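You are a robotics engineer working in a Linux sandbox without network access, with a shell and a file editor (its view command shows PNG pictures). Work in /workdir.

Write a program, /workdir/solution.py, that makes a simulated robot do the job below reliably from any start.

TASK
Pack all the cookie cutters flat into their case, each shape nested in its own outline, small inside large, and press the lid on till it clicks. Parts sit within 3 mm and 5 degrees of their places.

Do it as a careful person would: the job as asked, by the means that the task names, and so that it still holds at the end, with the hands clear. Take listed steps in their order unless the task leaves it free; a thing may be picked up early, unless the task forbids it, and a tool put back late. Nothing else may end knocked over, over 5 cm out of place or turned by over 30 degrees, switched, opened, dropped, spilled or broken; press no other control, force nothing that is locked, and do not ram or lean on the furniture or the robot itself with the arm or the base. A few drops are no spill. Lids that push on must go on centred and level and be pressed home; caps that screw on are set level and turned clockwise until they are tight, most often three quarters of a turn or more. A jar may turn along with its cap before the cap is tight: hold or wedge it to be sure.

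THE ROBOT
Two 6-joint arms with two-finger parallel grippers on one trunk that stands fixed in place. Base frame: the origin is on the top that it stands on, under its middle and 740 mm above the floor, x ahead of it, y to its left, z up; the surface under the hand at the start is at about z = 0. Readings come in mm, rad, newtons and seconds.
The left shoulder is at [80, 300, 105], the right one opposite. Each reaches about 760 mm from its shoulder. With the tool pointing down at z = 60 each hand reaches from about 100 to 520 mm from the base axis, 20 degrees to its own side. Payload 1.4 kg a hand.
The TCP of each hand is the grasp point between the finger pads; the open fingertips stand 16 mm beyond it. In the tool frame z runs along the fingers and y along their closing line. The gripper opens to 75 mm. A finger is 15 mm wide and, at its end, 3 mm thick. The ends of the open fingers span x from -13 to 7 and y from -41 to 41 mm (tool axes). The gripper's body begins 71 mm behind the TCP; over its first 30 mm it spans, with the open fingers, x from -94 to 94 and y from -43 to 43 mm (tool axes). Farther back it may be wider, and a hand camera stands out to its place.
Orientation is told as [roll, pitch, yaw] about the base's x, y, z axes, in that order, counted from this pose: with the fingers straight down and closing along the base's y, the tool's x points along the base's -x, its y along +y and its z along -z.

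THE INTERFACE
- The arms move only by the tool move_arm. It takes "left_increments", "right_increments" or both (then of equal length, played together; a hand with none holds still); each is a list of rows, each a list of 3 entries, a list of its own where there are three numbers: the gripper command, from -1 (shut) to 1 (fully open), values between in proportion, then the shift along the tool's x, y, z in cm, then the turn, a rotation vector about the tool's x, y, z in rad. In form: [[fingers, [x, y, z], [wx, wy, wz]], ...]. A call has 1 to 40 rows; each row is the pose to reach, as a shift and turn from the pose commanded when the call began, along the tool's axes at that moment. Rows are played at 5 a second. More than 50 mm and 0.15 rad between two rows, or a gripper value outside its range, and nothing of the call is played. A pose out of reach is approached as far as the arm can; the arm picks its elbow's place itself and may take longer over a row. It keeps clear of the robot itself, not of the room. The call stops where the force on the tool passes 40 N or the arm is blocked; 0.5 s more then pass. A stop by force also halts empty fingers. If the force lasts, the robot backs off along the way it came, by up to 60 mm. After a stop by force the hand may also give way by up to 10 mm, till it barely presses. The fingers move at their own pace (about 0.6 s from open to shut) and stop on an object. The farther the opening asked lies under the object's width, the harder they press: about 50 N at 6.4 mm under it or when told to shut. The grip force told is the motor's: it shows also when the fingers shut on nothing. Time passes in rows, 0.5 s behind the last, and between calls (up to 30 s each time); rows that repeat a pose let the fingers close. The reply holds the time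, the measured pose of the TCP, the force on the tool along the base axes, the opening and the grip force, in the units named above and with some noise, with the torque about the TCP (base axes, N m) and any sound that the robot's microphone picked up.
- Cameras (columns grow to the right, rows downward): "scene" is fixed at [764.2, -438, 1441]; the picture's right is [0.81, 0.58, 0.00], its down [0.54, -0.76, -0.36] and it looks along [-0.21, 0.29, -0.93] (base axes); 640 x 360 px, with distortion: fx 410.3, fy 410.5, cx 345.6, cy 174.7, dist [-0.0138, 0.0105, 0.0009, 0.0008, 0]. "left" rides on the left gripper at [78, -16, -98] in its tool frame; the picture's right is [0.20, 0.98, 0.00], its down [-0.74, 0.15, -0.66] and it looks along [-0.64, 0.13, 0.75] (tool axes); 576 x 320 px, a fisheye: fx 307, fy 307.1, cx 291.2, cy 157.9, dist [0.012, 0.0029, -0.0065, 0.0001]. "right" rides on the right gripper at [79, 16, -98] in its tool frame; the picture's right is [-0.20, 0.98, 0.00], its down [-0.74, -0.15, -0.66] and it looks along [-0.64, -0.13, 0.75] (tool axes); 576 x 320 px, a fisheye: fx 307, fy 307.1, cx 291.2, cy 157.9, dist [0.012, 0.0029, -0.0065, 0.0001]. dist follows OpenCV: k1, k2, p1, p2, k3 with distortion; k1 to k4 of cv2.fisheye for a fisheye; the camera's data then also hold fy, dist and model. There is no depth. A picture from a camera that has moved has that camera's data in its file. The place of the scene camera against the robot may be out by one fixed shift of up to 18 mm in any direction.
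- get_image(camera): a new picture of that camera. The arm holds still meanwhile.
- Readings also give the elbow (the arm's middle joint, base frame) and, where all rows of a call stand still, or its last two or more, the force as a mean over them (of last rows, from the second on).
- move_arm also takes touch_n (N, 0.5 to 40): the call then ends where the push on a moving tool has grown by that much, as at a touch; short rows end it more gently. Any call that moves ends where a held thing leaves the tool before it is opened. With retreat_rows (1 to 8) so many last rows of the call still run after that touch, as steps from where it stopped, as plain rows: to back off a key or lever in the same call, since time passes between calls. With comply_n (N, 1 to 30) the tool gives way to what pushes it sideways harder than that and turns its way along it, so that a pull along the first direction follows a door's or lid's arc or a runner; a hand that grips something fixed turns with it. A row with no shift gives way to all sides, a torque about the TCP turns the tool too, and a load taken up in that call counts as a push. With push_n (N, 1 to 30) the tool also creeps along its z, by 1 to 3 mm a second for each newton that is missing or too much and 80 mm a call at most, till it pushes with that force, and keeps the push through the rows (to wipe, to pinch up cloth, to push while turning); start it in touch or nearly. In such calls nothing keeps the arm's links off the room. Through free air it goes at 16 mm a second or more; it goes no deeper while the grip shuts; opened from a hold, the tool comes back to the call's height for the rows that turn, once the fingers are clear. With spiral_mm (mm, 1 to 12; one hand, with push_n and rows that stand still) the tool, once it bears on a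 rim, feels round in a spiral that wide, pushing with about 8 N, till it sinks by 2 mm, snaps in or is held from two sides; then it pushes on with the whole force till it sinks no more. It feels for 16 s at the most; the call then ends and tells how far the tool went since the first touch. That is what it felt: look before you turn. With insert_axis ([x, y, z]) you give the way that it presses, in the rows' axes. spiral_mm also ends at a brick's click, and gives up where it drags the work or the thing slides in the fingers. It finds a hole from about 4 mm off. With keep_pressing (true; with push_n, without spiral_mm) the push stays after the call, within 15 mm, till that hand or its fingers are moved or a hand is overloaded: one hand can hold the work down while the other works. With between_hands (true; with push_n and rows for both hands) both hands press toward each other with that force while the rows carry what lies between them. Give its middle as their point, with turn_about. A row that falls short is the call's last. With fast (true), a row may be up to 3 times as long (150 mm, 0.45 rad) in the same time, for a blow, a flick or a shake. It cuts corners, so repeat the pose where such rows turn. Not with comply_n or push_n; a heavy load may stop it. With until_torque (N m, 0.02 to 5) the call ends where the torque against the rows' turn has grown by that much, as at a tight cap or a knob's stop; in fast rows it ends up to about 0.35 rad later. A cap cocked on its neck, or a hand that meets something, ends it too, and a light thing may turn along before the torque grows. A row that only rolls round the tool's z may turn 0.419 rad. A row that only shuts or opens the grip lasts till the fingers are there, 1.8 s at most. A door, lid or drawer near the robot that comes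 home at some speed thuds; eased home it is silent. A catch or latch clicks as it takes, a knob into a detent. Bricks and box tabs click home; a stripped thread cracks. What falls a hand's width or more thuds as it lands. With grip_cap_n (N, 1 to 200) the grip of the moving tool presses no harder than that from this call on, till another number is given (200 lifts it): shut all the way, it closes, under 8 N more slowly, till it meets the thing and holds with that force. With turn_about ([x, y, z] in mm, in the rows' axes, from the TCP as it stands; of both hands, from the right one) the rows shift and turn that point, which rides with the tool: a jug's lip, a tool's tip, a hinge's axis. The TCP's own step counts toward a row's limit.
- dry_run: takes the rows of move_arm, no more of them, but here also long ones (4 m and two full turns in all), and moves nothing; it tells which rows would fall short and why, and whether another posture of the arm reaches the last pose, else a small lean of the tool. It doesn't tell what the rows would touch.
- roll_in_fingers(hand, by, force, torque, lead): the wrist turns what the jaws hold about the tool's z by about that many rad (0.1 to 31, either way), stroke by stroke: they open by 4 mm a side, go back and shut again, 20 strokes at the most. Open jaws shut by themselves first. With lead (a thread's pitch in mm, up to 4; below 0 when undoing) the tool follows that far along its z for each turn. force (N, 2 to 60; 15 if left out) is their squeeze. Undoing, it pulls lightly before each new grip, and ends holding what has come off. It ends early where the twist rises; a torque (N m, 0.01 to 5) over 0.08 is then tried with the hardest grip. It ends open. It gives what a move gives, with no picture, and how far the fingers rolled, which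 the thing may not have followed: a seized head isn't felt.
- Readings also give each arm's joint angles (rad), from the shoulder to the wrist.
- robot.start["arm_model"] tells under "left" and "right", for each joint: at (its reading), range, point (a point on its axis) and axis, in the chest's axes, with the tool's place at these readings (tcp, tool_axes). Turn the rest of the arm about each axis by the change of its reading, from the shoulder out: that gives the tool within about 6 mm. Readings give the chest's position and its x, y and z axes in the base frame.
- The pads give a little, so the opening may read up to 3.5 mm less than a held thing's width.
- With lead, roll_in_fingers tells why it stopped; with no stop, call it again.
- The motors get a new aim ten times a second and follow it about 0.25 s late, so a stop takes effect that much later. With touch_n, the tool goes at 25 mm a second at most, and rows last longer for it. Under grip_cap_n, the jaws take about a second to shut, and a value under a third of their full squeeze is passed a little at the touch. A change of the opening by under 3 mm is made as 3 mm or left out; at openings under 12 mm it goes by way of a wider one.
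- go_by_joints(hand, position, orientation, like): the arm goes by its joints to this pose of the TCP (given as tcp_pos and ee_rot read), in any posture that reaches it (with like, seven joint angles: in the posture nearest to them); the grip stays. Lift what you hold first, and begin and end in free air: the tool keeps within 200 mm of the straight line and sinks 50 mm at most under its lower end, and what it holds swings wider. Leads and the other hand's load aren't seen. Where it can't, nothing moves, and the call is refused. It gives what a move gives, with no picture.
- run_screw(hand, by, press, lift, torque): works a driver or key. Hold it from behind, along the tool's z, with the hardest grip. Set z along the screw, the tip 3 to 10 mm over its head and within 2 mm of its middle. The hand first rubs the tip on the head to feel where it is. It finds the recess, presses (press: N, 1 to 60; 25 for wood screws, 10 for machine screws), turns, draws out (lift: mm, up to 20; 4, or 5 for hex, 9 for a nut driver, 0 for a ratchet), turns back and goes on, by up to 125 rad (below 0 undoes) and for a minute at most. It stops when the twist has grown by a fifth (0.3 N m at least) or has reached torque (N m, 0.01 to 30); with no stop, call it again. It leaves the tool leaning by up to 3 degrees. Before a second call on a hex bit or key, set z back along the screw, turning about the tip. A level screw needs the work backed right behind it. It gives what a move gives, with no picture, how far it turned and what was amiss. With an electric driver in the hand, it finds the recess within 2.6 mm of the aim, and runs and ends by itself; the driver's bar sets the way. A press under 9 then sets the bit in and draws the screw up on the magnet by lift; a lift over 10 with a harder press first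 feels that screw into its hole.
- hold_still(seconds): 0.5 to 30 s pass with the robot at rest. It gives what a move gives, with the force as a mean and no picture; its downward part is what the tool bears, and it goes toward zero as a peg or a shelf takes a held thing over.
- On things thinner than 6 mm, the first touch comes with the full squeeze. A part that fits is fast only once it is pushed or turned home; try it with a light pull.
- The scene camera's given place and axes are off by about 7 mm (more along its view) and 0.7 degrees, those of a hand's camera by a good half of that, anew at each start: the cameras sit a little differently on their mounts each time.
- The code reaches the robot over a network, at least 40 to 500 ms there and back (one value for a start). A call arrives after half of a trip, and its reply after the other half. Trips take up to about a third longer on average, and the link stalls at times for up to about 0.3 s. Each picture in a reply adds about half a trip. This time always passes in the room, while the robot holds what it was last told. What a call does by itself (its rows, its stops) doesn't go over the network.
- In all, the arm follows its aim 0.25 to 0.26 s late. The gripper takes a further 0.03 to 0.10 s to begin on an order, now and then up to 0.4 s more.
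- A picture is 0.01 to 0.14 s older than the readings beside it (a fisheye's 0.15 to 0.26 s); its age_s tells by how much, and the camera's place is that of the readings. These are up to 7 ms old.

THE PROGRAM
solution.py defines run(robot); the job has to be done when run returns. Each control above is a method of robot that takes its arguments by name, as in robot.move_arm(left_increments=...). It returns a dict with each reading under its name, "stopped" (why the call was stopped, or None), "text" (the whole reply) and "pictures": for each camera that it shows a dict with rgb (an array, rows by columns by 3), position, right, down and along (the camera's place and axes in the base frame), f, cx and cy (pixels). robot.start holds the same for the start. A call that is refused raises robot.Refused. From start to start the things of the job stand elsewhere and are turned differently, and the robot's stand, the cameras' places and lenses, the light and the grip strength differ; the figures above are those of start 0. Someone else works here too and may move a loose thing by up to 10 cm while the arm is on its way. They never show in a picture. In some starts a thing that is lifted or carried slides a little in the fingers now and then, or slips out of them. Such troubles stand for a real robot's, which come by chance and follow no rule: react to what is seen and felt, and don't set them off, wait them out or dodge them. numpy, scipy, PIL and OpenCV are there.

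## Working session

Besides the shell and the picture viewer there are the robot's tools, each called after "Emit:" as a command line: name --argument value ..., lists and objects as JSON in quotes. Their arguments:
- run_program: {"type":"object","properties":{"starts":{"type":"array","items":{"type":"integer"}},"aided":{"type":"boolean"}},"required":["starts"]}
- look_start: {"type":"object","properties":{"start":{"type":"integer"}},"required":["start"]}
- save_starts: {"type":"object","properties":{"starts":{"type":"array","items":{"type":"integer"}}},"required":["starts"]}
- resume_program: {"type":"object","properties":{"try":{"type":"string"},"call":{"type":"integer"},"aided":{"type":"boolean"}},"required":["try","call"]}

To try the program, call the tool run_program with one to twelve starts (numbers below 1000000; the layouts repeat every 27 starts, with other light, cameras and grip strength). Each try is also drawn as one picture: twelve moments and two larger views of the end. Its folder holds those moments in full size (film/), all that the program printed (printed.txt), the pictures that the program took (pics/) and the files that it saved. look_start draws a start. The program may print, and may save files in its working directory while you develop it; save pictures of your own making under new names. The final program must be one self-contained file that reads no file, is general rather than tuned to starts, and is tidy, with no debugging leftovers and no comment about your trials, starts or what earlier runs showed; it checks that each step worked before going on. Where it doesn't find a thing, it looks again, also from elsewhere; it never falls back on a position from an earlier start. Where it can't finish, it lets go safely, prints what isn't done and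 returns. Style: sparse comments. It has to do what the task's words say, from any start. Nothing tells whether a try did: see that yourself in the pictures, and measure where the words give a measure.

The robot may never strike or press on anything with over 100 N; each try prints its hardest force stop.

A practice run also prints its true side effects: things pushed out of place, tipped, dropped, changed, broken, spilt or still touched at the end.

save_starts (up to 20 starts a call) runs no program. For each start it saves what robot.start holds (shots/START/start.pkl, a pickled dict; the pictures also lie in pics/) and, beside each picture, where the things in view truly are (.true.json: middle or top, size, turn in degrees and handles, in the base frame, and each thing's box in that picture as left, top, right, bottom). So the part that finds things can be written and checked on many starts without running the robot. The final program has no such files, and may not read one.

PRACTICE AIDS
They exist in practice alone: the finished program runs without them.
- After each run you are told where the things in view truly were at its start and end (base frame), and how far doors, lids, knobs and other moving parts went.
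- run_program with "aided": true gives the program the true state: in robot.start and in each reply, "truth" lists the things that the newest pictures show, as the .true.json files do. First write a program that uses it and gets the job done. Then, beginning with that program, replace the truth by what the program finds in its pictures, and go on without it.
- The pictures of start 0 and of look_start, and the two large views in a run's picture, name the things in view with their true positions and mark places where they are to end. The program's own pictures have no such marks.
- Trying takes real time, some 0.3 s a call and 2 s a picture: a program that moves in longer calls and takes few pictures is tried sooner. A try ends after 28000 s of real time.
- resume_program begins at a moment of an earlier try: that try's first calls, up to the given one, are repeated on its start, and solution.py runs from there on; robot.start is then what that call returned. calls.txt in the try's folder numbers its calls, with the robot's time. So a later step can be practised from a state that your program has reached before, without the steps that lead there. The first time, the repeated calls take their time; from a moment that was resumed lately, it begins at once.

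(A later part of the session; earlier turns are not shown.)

Emit:
run_program --starts '[54,55,56,57,60,61,66,69,76,78,80,68]' --aided true

```text
start 54: the program ran to its end; ended at 1713 s after 968 calls; force stops 0; side effects: none; picture: runs/024_start54/film.png
truly, at the start (base frame, mm): large star cutter middle [208.0, 167.0, 11.0], turned 174.0 degrees; medium star cutter middle [325.0, -356.0, 11.0], turned -27.0 degrees; small star cutter middle [585.0, -144.0, 11.0], turned -52.0 degrees; large heart cutter middle [501.0, -429.0, 11.0], turned -73.0 degrees; medium heart cutter middle [331.0, -25.0, 11.0], turned 37.0 degrees; small heart cutter middle [649.0, -197.0, 11.0], turned -175.0 degrees; large round cutter middle [610.0, -498.0, 11.0], turned -43.0 degrees; medium round cutter middle [231.0, -176.0, 11.0], turned -63.0 degrees; small round cutter middle [622.0, -373.0, 11.0], turned -83.0 degrees; tiny round cutter middle [184.0, -65.0, 11.0], turned -57.0 degrees; large square cutter middle [708.0, -286.0, 11.0], turned -104.0 degrees; medium square cutter middle [106.0, -161.0, 11.0], turned -46.0 degrees; small square cutter middle [299.0, -119.0, 11.0], turned 46.0 degrees; cutter case lid middle [805.0, -118.0, 21.0], turned 120.0 degrees; cookie cutter case middle [438.0, -198.0, 18.0], turned -45.0 degrees
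truly, at the end (base frame, mm): small star cutter middle [440.0, -135.0, 19.0], turned -116.0 degrees; medium heart cutter middle [504.0, -197.0, 19.0], turned -44.0 degrees; small heart cutter middle [504.0, -196.0, 19.0], turned -45.0 degrees; large square cutter middle [439.0, -261.0, 19.0], turned 135.0 degrees; cutter case lid middle [438.0, -198.0, 48.0], turned 135.0 degrees; cookie cutter case middle [438.0, -198.0, 18.0], turned -45.0 degrees
Trying again: the medium star cutter could not be lined up.
Trying again: the arm was stopped.
Trying again: the medium round cutter does not show in its pocket.
Trying again: the fingers missed the lid.
Looking again: the lid is not where it was.
Trying again: the lid could not be brought near.
The cutters are packed and the lid has clicked shut.
calls 968 real 2528

start 55: the program ran to its end; ended at 857 s after 821 calls; force stops 0; side effects: none; picture: runs/024_start55/film.png
truly, at the start (base frame, mm): large star cutter middle [333.0, 143.0, 11.0], turned -175.0 degrees; medium star cutter middle [150.0, -246.0, 11.0], turned 8.0 degrees; small star cutter middle [125.0, -415.0, 11.0], turned -58.0 degrees; large heart cutter middle [268.0, -680.0, 11.0], turned 15.0 degrees; medium heart cutter middle [624.0, -148.0, 11.0], turned -97.0 degrees; small heart cutter middle [341.0, -460.0, 11.0], turned -67.0 degrees; large round cutter middle [188.0, -510.0, 11.0], turned -88.0 degrees; medium round cutter middle [461.0, -118.0, 11.0], turned -171.0 degrees; small round cutter middle [283.0, -583.0, 11.0], turned 151.0 degrees; tiny round cutter middle [118.0, -170.0, 11.0], turned 55.0 degrees; large square cutter middle [404.0, -645.0, 11.0], turned 8.0 degrees; medium square cutter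 middle [271.0, -39.0, 11.0], turned 57.0 degrees; small square cutter middle [399.0, 60.0, 11.0], turned 58.0 degrees; cutter case lid middle [590.0, -389.0, 21.0], turned 24.0 degrees; cookie cutter case middle [320.0, -300.0, 18.0], turned -90.0 degrees
truly, at the end (base frame, mm): large star cutter middle [367.0, -258.0, 19.0], turned -161.0 degrees; medium heart cutter middle [366.0, -345.0, 19.0], turned -90.0 degrees; medium round cutter middle [276.0, -255.0, 19.0], turned 115.0 degrees; small square cutter middle [276.0, -346.0, 19.0], turned -90.0 degrees; cutter case lid middle [320.0, -300.0, 48.0], turned 0.0 degrees
Trying again: the arm was stopped.
Trying again: the medium square cutter is not on its seat.
Trying again: the small square cutter does not show in its pocket.
Trying again: the medium round cutter does not show in its pocket.
Trying again: the medium round cutter does not show in its pocket.
The cutters are packed and the lid has clicked shut.
calls 821 real 1678

start 56: the program ran to its end; ended at 2504 s after 1601 calls; force stops 0; side effects: none; picture: runs/024_start56/film.png
truly, at the start (base frame, mm): large star cutter middle [250.0, 119.0, 11.0], turned -176.0 degrees; medium star cutter middle [527.0, 11.0, 11.0], turned -171.0 degrees; small star cutter middle [562.0, -84.0, 11.0], turned -107.0 degrees; large heart cutter middle [358.0, -500.0, 11.0], turned -63.0 degrees; medium heart cutter middle [327.0, 0.0, 11.0], turned -99.0 degrees; small heart cutter middle [349.0, -369.0, 11.0], turned 28.0 degrees; large round cutter middle [699.0, -522.0, 11.0], turned 41.0 degrees; medium round cutter middle [218.0, -321.0, 11.0], turned 50.0 degrees; small round cutter middle [497.0, -611.0, 11.0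], turned -85.0 degrees; tiny round cutter middle [243.0, -214.0, 11.0], turned 21.0 degrees; large square cutter middle [526.0, -408.0, 11.0], turned 173.0 degrees; medium square cutter middle [208.0, -66.0, 11.0], turned -147.0 degrees; small square cutter middle [434.0, 27.0, 11.0], turned -71.0 degrees; cutter case lid middle [742.0, -263.0, 21.0], turned 69.0 degrees; cookie cutter case middle [438.0, -198.0, 18.0], turned -45.0 degrees
truly, at the end (base frame, mm): large star cutter middle [290.0, -8.0, 11.0], turned 174.0 degrees; medium star cutter middle [393.0, -244.0, 32.0], turned 4.0 degrees; small star cutter middle [445.0, -134.0, 19.0], turned 171.0 degrees; large heart cutter middle [503.0, -198.0, 19.0], turned -46.0 degrees; medium heart cutter middle [505.0, -198.0, 19.0], turned -45.0 degrees; small heart cutter middle [504.0, -197.0, 19.0], turned -44.0 degrees; large round cutter middle [699.0, -522.0, 11.0], turned 41.0 degrees; medium round cutter middle [375.0, -197.0, 19.0], turned 10.0 degrees; small round cutter middle [375.0, -198.0, 19.0], turned -64.0 degrees; tiny round cutter middle [376.0, -199.0, 19.0], turned -48.0 degrees; large square cutter middle [526.0, -408.0, 11.0], turned 173.0 degrees; medium square cutter middle [439.0, -261.0, 19.0], turned 136.0 degrees; small square cutter middle [439.0, -262.0, 19.0], turned -134.0 degrees; cutter case lid middle [742.0, -263.0, 21.0], turned 69.0 degrees
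Trying again: the fingers did not get down beside the small star cutter.
Trying again: the fingers did not get down beside the small round cutter.
Trying again: the small square cutter does not show in its pocket.
Trying again: the fingers did not get down beside the medium heart cutter.
Trying again: the small heart cutter is not on its seat.
Trying again: the small heart cutter is not on its seat.
Trying again: the medium heart cutter could not be lined up.
Trying again: the medium heart cutter could not be lined up.
Trying again: the arm was stopped.
Trying again: the small star cutter does not show in its pocket.
Trying again: the medium star cutter does not show in its pocket.
Trying again: the medium star cutter does not show in its pocket.
Trying again: the medium star cutter does not show in its pocket.
Trying again: the medium star cutter is not on its seat.
Trying again: the medium star cutter is not where it was.
Trying again: the medium yellow cutter is not where it seemed to be.
Trying again: the arm was stopped.
Trying again: the arm was stopped.
Trying again: a medium cutter was not found.
~~~~~~~~^^^^^^^^^^^^^^^^
  File "solution.py", line 2097, in f
    if len(LOG)>LIMIT: raise RuntimeError('call limit')
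                       ^^^^^^^^^^^^^^^^^^^^^^^^^^^^^^^^
RuntimeError: call limit

calls 1601 real 3665

start 57: the program ran to its end; ended at 755 s after 632 calls; force stops 0; side effects: none; picture: runs/024_start57/film.png
truly, at the start (base frame, mm): large star cutter middle [362.0, 130.0, 11.0], turned 155.0 degrees; medium star cutter middle [127.0, -39.0, 11.0], turned -95.0 degrees; small star cutter middle [327.0, -364.0, 11.0], turned 94.0 degrees; large heart cutter middle [425.0, -616.0, 11.0], turned -151.0 degrees; medium heart cutter middle [245.0, -151.0, 11.0], turned -132.0 degrees; small heart cutter middle [498.0, -462.0, 11.0], turned -113.0 degrees; large round cutter middle [788.0, -521.0, 11.0], turned 0.0 degrees; medium round cutter middle [206.0, -248.0, 11.0], turned -38.0 degrees; small round cutter middle [753.0, -373.0, 11.0], turned -32.0 degrees; tiny round cutter middle [228.0, -63.0, 11.0], turned -61.0 degrees; large square cutter middle [278.0, -294.0, 11.0], turned 119.0 degrees; medium square cutter middle [425.0, 10.0, 11.0], turned -146.0 degrees; small square cutter middle [485.0, -52.0, 11.0], turned -9.0 degrees; cutter case lid middle [807.0, -121.0, 21.0], turned 89.0 degrees; cookie cutter case middle [438.0, -198.0, 18.0], turned -45.0 degrees
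truly, at the end (base frame, mm): large star cutter middle [436.0, -134.0, 19.0], turned 99.0 degrees; medium star cutter middle [438.0, -136.0, 19.0], turned 171.0 degrees; small star cutter middle [437.0, -132.0, 19.0], turned 27.0 degrees; large heart cutter middle [502.0, -198.0, 19.0], turned -44.0 degrees; medium heart cutter middle [502.0, -198.0, 19.0], turned -45.0 degrees; small heart cutter middle [503.0, -198.0, 19.0], turned -45.0 degrees; large round cutter middle [819.0, -528.0, 11.0], turned 9.0 degrees; medium round cutter middle [374.0, -197.0, 19.0], turned -80.0 degrees; small round cutter middle [375.0, -198.0, 19.0], turned -63.0 degrees; tiny round cutter middle [374.0, -198.0, 19.0], turned -111.0 degrees; large square cutter middle [441.0, -262.0, 19.0], turned 45.0 degrees; medium square cutter middle [439.0, -261.0, 19.0], turned 135.0 degrees; small square cutter middle [440.0, -261.0, 19.0], turned -135.0 degrees; cutter case lid middle [807.0, -121.0, 21.0], turned 89.0 degrees; cookie cutter case middle [438.0, -198.0, 18.0], turned -45.0 degrees
Trying again: the medium star cutter is not where it was.
Trying again: the medium square cutter is not on its seat.
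Trying again: the large round cutter does not show in the fingers.
The large round cutter has slipped out of the fingers.
Trying again: the large round cutter does not show in the fingers.
The large round cutter has slipped out of the fingers.
Trying again: the large round cutter does not show in the fingers.
The large round cutter has slipped out of the fingers.
Trying again: there is no clear way to the large round cutter.
Trying again: there is no clear way to the large round cutter.
Trying again: there is no clear way to the large round cutter.
Trying again: there is no clear way to the large round cutter.
Trying again: there is no clear way to the large round cutter.
Trying again: there is no clear way to the large round cutter.
Not done, as there is no clear way to the large round cutter. Not packed: large round. The lid is not on.
calls 632 real 1422

start 60: the program ran to its end; ended at 1965 s after 1430 calls; force stops 0; side effects: none; picture: runs/024_start60/film.png
truly, at the start (base frame, mm): large star cutter middle [73.0, -132.0, 11.0], turned 39.0 degrees; medium star cutter middle [333.0, -105.0, 11.0], turned -92.0 degrees; small star cutter middle [485.0, 115.0, 11.0], turned -56.0 degrees; large heart cutter middle [614.0, -233.0, 11.0], turned -57.0 degrees; medium heart cutter middle [257.0, 14.0, 11.0], turned 72.0 degrees; small heart cutter middle [517.0, -244.0, 11.0], turned 140.0 degrees; large round cutter middle [803.0, -160.0, 11.0], turned 114.0 degrees; medium round cutter middle [422.0, -275.0, 11.0], turned 130.0 degrees; small round cutter middle [741.0, -325.0, 11.0], turned 137.0 degrees; tiny round cutter middle [257.0, -59.0, 11.0], turned -163.0 degrees; large square cutter middle [489.0, 215.0, 11.0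], turned 108.0 degrees; medium square cutter middle [334.0, -383.0, 11.0], turned -94.0 degrees; small square cutter middle [255.0, 188.0, 11.0], turned 112.0 degrees; cutter case lid middle [793.0, 60.0, 21.0], turned 30.0 degrees; cookie cutter case middle [500.0, -80.0, 18.0], turned 0.0 degrees
truly, at the end (base frame, mm): 
Trying again: the small star cutter is not where it was.
Trying again: the medium star cutter is not on its seat.
Trying again: the medium square cutter could not be lined up.
Trying again: the medium square cutter sits too badly in the fingers.
Trying again: the medium square cutter could not be lined up.
Trying again: the small square cutter is not on its seat.
Trying again: the fingers did not get down beside the small square cutter.
Trying again: the small square cutter does not show in its pocket.
Trying again: the small square cutter does not show in its pocket.
Trying again: the small square cutter does not show in its pocket.
Trying again: the small square cutter is not on its seat.
Trying again: the small square cutter does not show in its pocket.
Trying again: the small square cutter does not show in its pocket.
Trying again: the small square cutter does not show in its pocket.
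Trying again: the small square cutter is not on its seat.
Trying again: the small square cutter is not on its seat.
Trying again: the small heart cutter does not show in its pocket.
Trying again: the small heart cutter does not show in its pocket.
Trying again: the small round cutter does not show in its pocket.
Trying again: the small round cutter does not show in its pocket.
Trying again: the small round cutter does not show in its pocket.
Trying again: the arm was stopped.
Trying again: the medium round cutter has slipped out.
The medium round cutter has slipped out of the fingers.
Trying again: the small round cutter does not show in its pocket.
Trying again: the small round cutter does not show in its pocket.
Trying again: the small round cutter does not show in its pocket.
Trying again: the small round cutter is not on its seat.
Not done, as the tiny round cutter does not show in its pocket. Not packed: large star, large heart, large round, large square, medium round, small round. The lid is not on.
calls 1430 real 3406

start 61: the program ran to its end; ended at 1382 s after 917 calls; force stops 0; side effects: none; picture: runs/024_start61/film.png
truly, at the start (base frame, mm): large star cutter middle [124.0, 43.0, 11.0], turned 100.0 degrees; medium star cutter middle [274.0, -283.0, 11.0], turned -117.0 degrees; small star cutter middle [112.0, -86.0, 11.0], turned -4.0 degrees; large heart cutter middle [520.0, -437.0, 11.0], turned -51.0 degrees; medium heart cutter middle [471.0, -11.0, 11.0], turned 13.0 degrees; small heart cutter middle [646.0, -621.0, 11.0], turned -39.0 degrees; large round cutter middle [709.0, -494.0, 11.0], turned -123.0 degrees; medium round cutter middle [214.0, -118.0, 11.0], turned -51.0 degrees; small round cutter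 middle [658.0, -323.0, 11.0], turned -21.0 degrees; tiny round cutter middle [252.0, -35.0, 11.0], turned -150.0 degrees; large square cutter middle [453.0, -648.0, 11.0], turned 103.0 degrees; medium square cutter middle [370.0, -46.0, 11.0], turned -72.0 degrees; small square cutter middle [181.0, -244.0, 11.0], turned 94.0 degrees; cutter case lid middle [779.0, -188.0, 21.0], turned -32.0 degrees
truly, at the end (base frame, mm): medium heart cutter middle [503.0, -198.0, 19.0], turned -45.0 degrees; small round cutter middle [375.0, -199.0, 19.0], turned -50.0 degrees; medium square cutter middle [440.0, -262.0, 19.0], turned -135.0 degrees; cutter case lid middle [438.0, -198.0, 48.0], turned -45.0 degrees; cookie cutter case middle [438.0, -198.0, 18.0], turned -45.0 degrees
Trying again: the small blue cutter is not where it seemed to be.
Trying again: the small blue cutter is not where it seemed to be.
Trying again: the fingers did not get down beside the small heart cutter.
Trying again: the fingers did not get down beside the small heart cutter.
Trying again: the fingers did not get down beside the small heart cutter.
Trying again: the large red cutter is not where it seemed to be.
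Trying again: the fingers did not get down beside the medium heart cutter.
Trying again: the large red cutter is not where it seemed to be.
Trying again: the large red cutter is not where it seemed to be.
Trying again: the large heart cutter could not be lined up.
Trying again: the large red cutter is not where it seemed to be.
Trying again: the medium round cutter does not show in its pocket.
Trying again: the lid does not show in the fingers.
Trying again: the lid does not show in the fingers.
The cutters are packed and the lid has clicked shut.
calls 917 real 2314

start 66: the program ran to its end; ended at 872 s after 661 calls; force stops 0; side effects: none; picture: runs/024_start66/film.png
truly, at the start (base frame, mm): large star cutter middle [79.0, 87.0, 11.0], turned 55.0 degrees; medium star cutter middle [258.0, -111.0, 11.0], turned 136.0 degrees; small star cutter middle [325.0, -291.0, 11.0], turned 30.0 degrees; large heart cutter middle [557.0, -379.0, 11.0], turned -95.0 degrees; medium heart cutter middle [358.0, 10.0, 11.0], turned 119.0 degrees; small heart cutter middle [255.0, -262.0, 11.0], turned 175.0 degrees; large round cutter middle [660.0, -302.0, 11.0], turned 62.0 degrees; medium round cutter middle [388.0, 137.0, 11.0], turned 54.0 degrees; small round cutter middle [276.0, -344.0, 11.0], turned -43.0 degrees; tiny round cutter middle [252.0, 64.0, 11.0], turned -25.0 degrees; large square cutter middle [554.0, -38.0, 11.0], turned 83.0 degrees; medium square cutter middle [148.0, -106.0, 11.0], turned 109.0 degrees; small square cutter middle [481.0, 102.0, 11.0], turned -112.0 degrees; cutter case lid middle [798.0, -156.0, 21.0], turned 43.0 degrees; cookie cutter case middle [438.0, -198.0, 18.0], turned -45.0 degrees
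truly, at the end (base frame, mm): medium heart cutter middle [503.0, -197.0, 19.0], turned -45.0 degrees; large round cutter middle [374.0, -198.0, 19.0], turned 61.0 degrees; medium round cutter middle [373.0, -198.0, 19.0], turned 23.0 degrees; tiny round cutter middle [375.0, -198.0, 19.0], turned -73.0 degrees; large square cutter middle [438.0, -261.0, 19.0], turned 44.0 degrees; small square cutter middle [439.0, -262.0, 19.0], turned 135.0 degrees; cutter case lid middle [438.0, -198.0, 48.0], turned -45.0 degrees; cookie cutter case middle [438.0, -198.0, 18.0], turned -45.0 degrees
Trying again: the tiny round cutter does not show in the fingers.
Trying again: the tiny round cutter does not show in its pocket.
Trying again: the medium round cutter does not show in its pocket.
Trying again: the medium round cutter does not show in its pocket.
The cutters are packed and the lid has clicked shut.
calls 661 real 1702

start 69: the program ran to its end; ended at 1189 s after 742 calls; force stops 0; side effects: none; picture: runs/024_start69/film.png
truly, at the start (base frame, mm): large star cutter middle [547.0, -532.0, 11.0], turned 31.0 degrees; medium star cutter middle [315.0, -512.0, 11.0], turned 141.0 degrees; small star cutter middle [333.0, -126.0, 11.0], turned -75.0 degrees; large heart cutter middle [109.0, -92.0, 11.0], turned -140.0 degrees; medium heart cutter middle [647.0, -440.0, 11.0], turned -88.0 degrees; small heart cutter middle [130.0, -206.0, 11.0], turned 59.0 degrees; large round cutter middle [101.0, 117.0, 11.0], turned -3.0 degrees; medium round cutter middle [395.0, -390.0, 11.0], turned -76.0 degrees; small round cutter middle [206.0, -487.0, 11.0], turned -4.0 degrees; tiny round cutter middle [534.0, -390.0, 11.0], turned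 -166.0 degrees; large square cutter middle [224.0, -76.0, 11.0], turned -24.0 degrees; medium square cutter middle [395.0, -181.0, 11.0], turned -111.0 degrees; small square cutter middle [382.0, -550.0, 11.0], turned -7.0 degrees; cutter case lid middle [-120.0, -189.0, 21.0], turned -111.0 degrees; cookie cutter case middle [269.0, -297.0, 18.0], turned 135.0 degrees
truly, at the end (base frame, mm): large star cutter middle [547.0, -532.0, 11.0], turned 31.0 degrees; medium star cutter middle [270.0, -358.0, 19.0], turned -9.0 degrees; small star cutter middle [270.0, -362.0, 19.0], turned -153.0 degrees; large heart cutter middle [206.0, -298.0, 19.0], turned 134.0 degrees; medium heart cutter middle [207.0, -298.0, 19.0], turned 134.0 degrees; small heart cutter middle [207.0, -298.0, 19.0], turned 135.0 degrees; large round cutter middle [332.0, -297.0, 19.0], turned -79.0 degrees; medium round cutter middle [332.0, -296.0, 19.0], turned -152.0 degrees; small round cutter middle [332.0, -296.0, 19.0], turned -97.0 degrees; tiny round cutter middle [333.0, -297.0, 19.0], turned 159.0 degrees; large square cutter middle [269.0, -232.0, 19.0], turned 45.0 degrees; medium square cutter middle [268.0, -233.0, 19.0], turned -46.0 degrees; small square cutter middle [269.0, -233.0, 19.0], turned 45.0 degrees; cutter case lid middle [-176.0, -124.0, 21.0], turned -111.0 degrees; cookie cutter case middle [269.0, -297.0, 18.0], turned 135.0 degrees
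Trying again: the small heart cutter is not on its seat.
Trying again: the large heart cutter is not where it was.
Trying again: the arm was stopped.
Trying again: the large red cutter is not where it seemed to be.
Trying again: the medium heart cutter is not where it was.
Trying again: the medium yellow cutter is not where it seemed to be.
Trying again: the fingers missed the small heart cutter.
Trying again: the small heart cutter is not where it was.
Trying again: the small heart cutter is not where it was.
Not done, as the small heart cutter is not where it was. Not packed: large star, large heart, medium heart, small heart. The lid is not on.
calls 742 real 2065

start 76: the program ran to its end; ended at 1018 s after 692 calls; force stops 3, the hardest at 40 N; side effects: none; picture: runs/024_start76/film.png
truly, at the start (base frame, mm): large star cutter middle [447.0, 402.0, 11.0], turned -68.0 degrees; medium star cutter middle [810.0, 399.0, 11.0], turned -127.0 degrees; small star cutter middle [329.0, 562.0, 11.0], turned 144.0 degrees; large heart cutter middle [259.0, 48.0, 11.0], turned -115.0 degrees; medium heart cutter middle [294.0, 465.0, 11.0], turned -93.0 degrees; small heart cutter middle [140.0, 77.0, 11.0], turned 127.0 degrees; large round cutter middle [113.0, -78.0, 11.0], turned 87.0 degrees; medium round cutter middle [468.0, 70.0, 11.0], turned 104.0 degrees; small round cutter middle [227.0, 273.0, 11.0], turned 154.0 degrees; tiny round cutter middle [626.0, 355.0, 11.0], turned -177.0 degrees; large square cutter middle [188.0, 170.0, 11.0], turned -68.0 degrees; medium square cutter middle [605.0, 223.0, 11.0], turned 62.0 degrees; small square cutter middle [273.0, 367.0, 11.0], turned 180.0 degrees; cutter case lid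 middle [388.0, -206.0, 21.0], turned 71.0 degrees; cookie cutter case middle [368.0, 198.0, 18.0], turned -135.0 degrees
truly, at the end (base frame, mm): medium star cutter middle [842.0, 404.0, 11.0], turned -122.0 degrees; small star cutter middle [430.0, 201.0, 19.0], turned 9.0 degrees; large heart cutter middle [259.0, 48.0, 11.0], turned -115.0 degrees; medium heart cutter middle [369.0, 134.0, 19.0], turned -135.0 degrees; small heart cutter middle [369.0, 134.0, 19.0], turned -135.0 degrees; large round cutter middle [113.0, -78.0, 11.0], turned 87.0 degrees; medium round cutter middle [368.0, 263.0, 19.0], turned -20.0 degrees; small round cutter middle [368.0, 262.0, 19.0], turned 35.0 degrees; tiny round cutter middle [368.0, 262.0, 19.0], turned 125.0 degrees; large square cutter middle [188.0, 170.0, 11.0], turned -68.0 degrees; medium square cutter middle [305.0, 197.0, 19.0], turned -134.0 degrees; small square cutter middle [305.0, 197.0, 19.0], turned 45.0 degrees; cutter case lid middle [388.0, -206.0, 21.0], turned 71.0 degrees
Trying again: the tiny round cutter does not show in its pocket.
Trying again: the arm was stopped.
Trying again: the small square cutter does not show in its pocket.
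Trying again: the small square cutter does not show in its pocket.
Trying again: the small square cutter does not show in its pocket.
Trying again: the small square cutter is not on its seat.
Trying again: the medium star cutter does not show in the fingers.
The medium star cutter has slipped out of the fingers.
Trying again: the medium star cutter does not show in the fingers.
The medium star cutter has slipped out of the fingers.
Trying again: the fingers did not get down beside the medium star cutter.
Trying again: the medium star cutter does not show in the fingers.
The medium star cutter has slipped out of the fingers.
Trying again: the medium star cutter does not show in the fingers.
The medium star cutter has slipped out of the fingers.
Trying again: the arm was stopped.
Trying again: the medium star cutter does not show in the fingers.
The medium star cutter has slipped out of the fingers.
Trying again: the medium star cutter does not show in the fingers.
The medium star cutter has slipped out of the fingers.
Trying again: the medium star cutter does not show in the fingers.
The medium star cutter has slipped out of the fingers.
Not done, as the arm was stopped. Not packed: large star, large heart, large round, large square, medium star. The lid is not on.
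calls 692 real 1702

start 78: the program ran to its end; ended at 942 s after 867 calls; force stops 0; side effects: none; picture: runs/024_start78/film.png
truly, at the start (base frame, mm): large star cutter middle [621.0, -307.0, 11.0], turned -180.0 degrees; medium star cutter middle [135.0, -499.0, 11.0], turned 20.0 degrees; small star cutter middle [235.0, -124.0, 11.0], turned 144.0 degrees; large heart cutter middle [426.0, -193.0, 11.0], turned -104.0 degrees; medium heart cutter middle [525.0, -469.0, 11.0], turned 101.0 degrees; small heart cutter middle [344.0, 29.0, 11.0], turned -8.0 degrees; large round cutter middle [152.0, -48.0, 11.0], turned -153.0 degrees; medium round cutter middle [449.0, -357.0, 11.0], turned -75.0 degrees; small round cutter middle [33.0, -461.0, 11.0], turned -99.0 degrees; tiny round cutter middle [443.0, -564.0, 11.0], turned -22.0 degrees; large square cutter middle [332.0, -78.0, 11.0], turned -125.0 degrees; medium square cutter middle [419.0, -650.0, 11.0], turned 94.0 degrees; small square cutter middle [428.0, -482.0, 11.0], turned -41.0 degrees; cutter case lid middle [-115.0, -159.0, 21.0], turned 165.0 degrees; cookie cutter case middle [269.0, -297.0, 18.0], turned 135.0 degrees
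truly, at the end (base frame, mm): small heart cutter middle [204.0, -298.0, 19.0], turned 136.0 degrees; cutter case lid middle [269.0, -297.0, 48.0], turned 45.0 degrees; cookie cutter case middle [269.0, -297.0, 18.0], turned 135.0 degrees
Trying again: the large square cutter is not on its seat.
Trying again: the large square cutter is not where it was.
The cutters are packed and the lid has clicked shut.
calls 867 real 1992

start 80: the program ran to its end; ended at 888 s after 650 calls; force stops 0; side effects: none; picture: runs/024_start80/film.png
truly, at the start (base frame, mm): large star cutter middle [348.0, 142.0, 11.0], turned 92.0 degrees; medium star cutter middle [158.0, 75.0, 11.0], turned 21.0 degrees; small star cutter middle [270.0, 58.0, 11.0], turned -72.0 degrees; large heart cutter middle [250.0, -274.0, 11.0], turned -102.0 degrees; medium heart cutter middle [426.0, 33.0, 11.0], turned -79.0 degrees; small heart cutter middle [444.0, -326.0, 11.0], turned -53.0 degrees; large round cutter middle [556.0, -519.0, 11.0], turned 99.0 degrees; medium round cutter middle [192.0, -182.0, 11.0], turned 169.0 degrees; small round cutter middle [546.0, -220.0, 11.0], turned -104.0 degrees; tiny round cutter middle [304.0, 250.0, 11.0], turned -39.0 degrees; large square cutter middle [472.0, -454.0, 11.0], turned -85.0 degrees; medium square cutter middle [181.0, -72.0, 11.0], turned -140.0 degrees; small square cutter middle [143.0, 189.0, 11.0], turned 92.0 degrees; cutter case lid middle [809.0, -181.0, 21.0], turned 135.0 degrees; cookie cutter case middle [368.0, -127.0, 18.0], turned -45.0 degrees
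truly, at the end (base frame, mm): large star cutter middle [366.0, -61.0, 19.0], turned 27.0 degrees; small star cutter middle [369.0, -64.0, 19.0], turned -116.0 degrees; medium heart cutter middle [432.0, -127.0, 19.0], turned -44.0 degrees; small round cutter middle [303.0, -127.0, 19.0], turned -153.0 degrees; tiny round cutter middle [305.0, -127.0, 19.0], turned -92.0 degrees; cutter case lid middle [368.0, -127.0, 48.0], turned -135.0 degrees; cookie cutter case middle [368.0, -127.0, 18.0], turned -45.0 degrees
Trying again: the tiny round cutter does not show in its pocket.
The cutters are packed and the lid has clicked shut.
calls 650 real 1603

start 68: the program ran to its end; ended at 777 s after 724 calls; force stops 0; side effects: none; picture: runs/024_start68/film.png
truly, at the start (base frame, mm): large star cutter middle [23.0, -130.0, 11.0], turned 24.0 degrees; medium star cutter middle [253.0, 25.0, 11.0], turned -2.0 degrees; small star cutter middle [125.0, -120.0, 11.0], turned 118.0 degrees; large heart cutter middle [422.0, -499.0, 11.0], turned -161.0 degrees; medium heart cutter middle [424.0, 93.0, 11.0], turned -132.0 degrees; small heart cutter middle [426.0, -311.0, 11.0], turned 41.0 degrees; large round cutter middle [261.0, -302.0, 11.0], turned -58.0 degrees; medium round cutter middle [219.0, -223.0, 11.0], turned -126.0 degrees; small round cutter middle [609.0, 64.0, 11.0], turned 50.0 degrees; tiny round cutter middle [168.0, -21.0, 11.0], turned 29.0 degrees; large square cutter middle [485.0, -20.0, 11.0], turned -44.0 degrees; medium square cutter middle [159.0, 207.0, 11.0], turned -133.0 degrees; small square cutter middle [105.0, 73.0, 11.0], turned -147.0 degrees; cutter case lid middle [685.0, -235.0, 21.0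], turned -131.0 degrees; cookie cutter case middle [368.0, -127.0, 18.0], turned -45.0 degrees
truly, at the end (base frame, mm): medium star cutter middle [370.0, -62.0, 19.0], turned -44.0 degrees; medium heart cutter middle [432.0, -127.0, 19.0], turned -44.0 degrees; small round cutter middle [304.0, -126.0, 19.0], turned -2.0 degrees; large square cutter middle [369.0, -190.0, 19.0], turned -135.0 degrees; cutter case lid middle [368.0, -127.0, 48.0], turned -135.0 degrees; cookie cutter case middle [368.0, -127.0, 18.0], turned -45.0 degrees
Trying again: the arm was stopped.
The tiny round cutter has slipped out of the fingers.
Trying again: the tiny white cutter is not where it seemed to be.
Trying again: the small round cutter does not show in its pocket.
Trying again: the arm was stopped.
Trying again: the large square cutter has slipped out.
The large square cutter has slipped out of the fingers.
Trying again: the large red cutter is not where it seemed to be.
Trying again: the large square cutter is not on its seat.
The cutters are packed and the lid has clicked shut.
calls 724 real 1543
```

```bash
cd /workdir
cat runs/024_start*/log.txt | grep '^TROUBLE' | sed -E 's/(tiny|small|medium|large) (star|heart|round|square|red|yellow|blue|white) cutter/X/' | sort | uniq -c | sort -rn; grep -h -B3 'does not show in its pocket' runs/024_start{66,80,76,54}/log.txt | grep -v '^case\|^--' | cut -c1-150 | head -50
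```

```text
     34 TROUBLE the X does not show in its pocket
     15 TROUBLE the X is not on its seat
     12 TROUBLE the arm was stopped
     11 TROUBLE the X is not where it seemed to be
     11 TROUBLE the X does not show in the fingers
      9 TROUBLE the fingers did not get down beside the X
      9 TROUBLE the X is not where it was
      7 TROUBLE there is no clear way to the X
      6 TROUBLE the X could not be lined up
      2 TROUBLE the lid does not show in the fingers
      2 TROUBLE the X has slipped out
      1 TROUBLE the lid could not be brought near
      1 TROUBLE the fingers missed the lid
      1 TROUBLE the fingers missed the X
      1 TROUBLE the X sits too badly in the fingers
      1 TROUBLE a medium cutter was not found
held 0.89 73 [ 0.1 -0.  -0.   0.2 -2.9 20.4]
  nest 3 0.26 0.14 15 [ -1.8  -0.   -0.1  -4.4  -0.2 -68.6]
TROUBLE the tiny round cutter does not show in its pocket
held 0.82 106 [ -0.1  -0.    0.1  -1.6   5.3 -49.9]
  nest 1 0.35 0.02 21 [ -1.4  -1.4  -0.1   1.9   1.  120.8]
TROUBLE the medium round cutter does not show in its pocket
held 0.83 105 [  0.1  -0.    0.1  -4.  -15.7  -9.2]
  nest 1 0.29 0.10 17 [-1.1  0.1 -0.3 -3.   0.7 99.2]
TROUBLE the medium round cutter does not show in its pocket
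held 0.80 78 [-0.1  0.2  0.2 21.7  9.7 28.3]
  nest 3 0.20 0.05 11 [ -2.2   0.7   0.    0.2   1.1 -31.4]
TROUBLE the tiny round cutter does not show in its pocket
held 0.90 89 [-0.2 -0.   0.2  1.6  3.6 37.4]
  nest 3 0.41 0.14 20 [  -0.    -0.3   -0.2    2.6    2.  1115.1]
TROUBLE the tiny round cutter does not show in its pocket
held 0.86 96 [-0.  -0.  -0.   0.4  0.3 -1.6]
  nest 2 0.00 0.11 0 [  0.4  -1.1   0.    0.   -0.  -11.8]
TROUBLE the small square cutter does not show in its pocket
held 0.90 100 [-0.   0.   0.  -0.4 -1.2 -0.6]
  nest 2 0.26 0.05 23 [-2.3 -1.9 -0.1  0.9  3.7  4.3]
TROUBLE the small square cutter does not show in its pocket
held 0.88 98 [ 0.  -0.   0.  -0.7 -1.2 -0.8]
  nest 2 0.22 0.01 15 [-2.4 -0.5 -0.1  1.9 -1.4  8.6]
TROUBLE the small square cutter does not show in its pocket
held 0.83 107 [  0.2  -0.1   0.2  -6.4 -16.1   2.9]
  nest 1 0.37 0.02 22 [ -0.6   0.2  -0.2   1.5   3.6 132.8]
TROUBLE the medium round cutter does not show in its pocket
```

```bash
cd /workdir; wc -l src/*.py
```

```text
   119 src/10_head.py
     3 src/15_log.py
   137 src/20_parts.py
   195 src/30_view.py
    60 src/40_kin.py
   285 src/50_arm.py
    99 src/60_table.py
   387 src/62_plan.py
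   415 src/70_hand.py
   223 src/75_pack.py
   153 src/80_lid.py
    12 src/90_run.py
  2088 total
```

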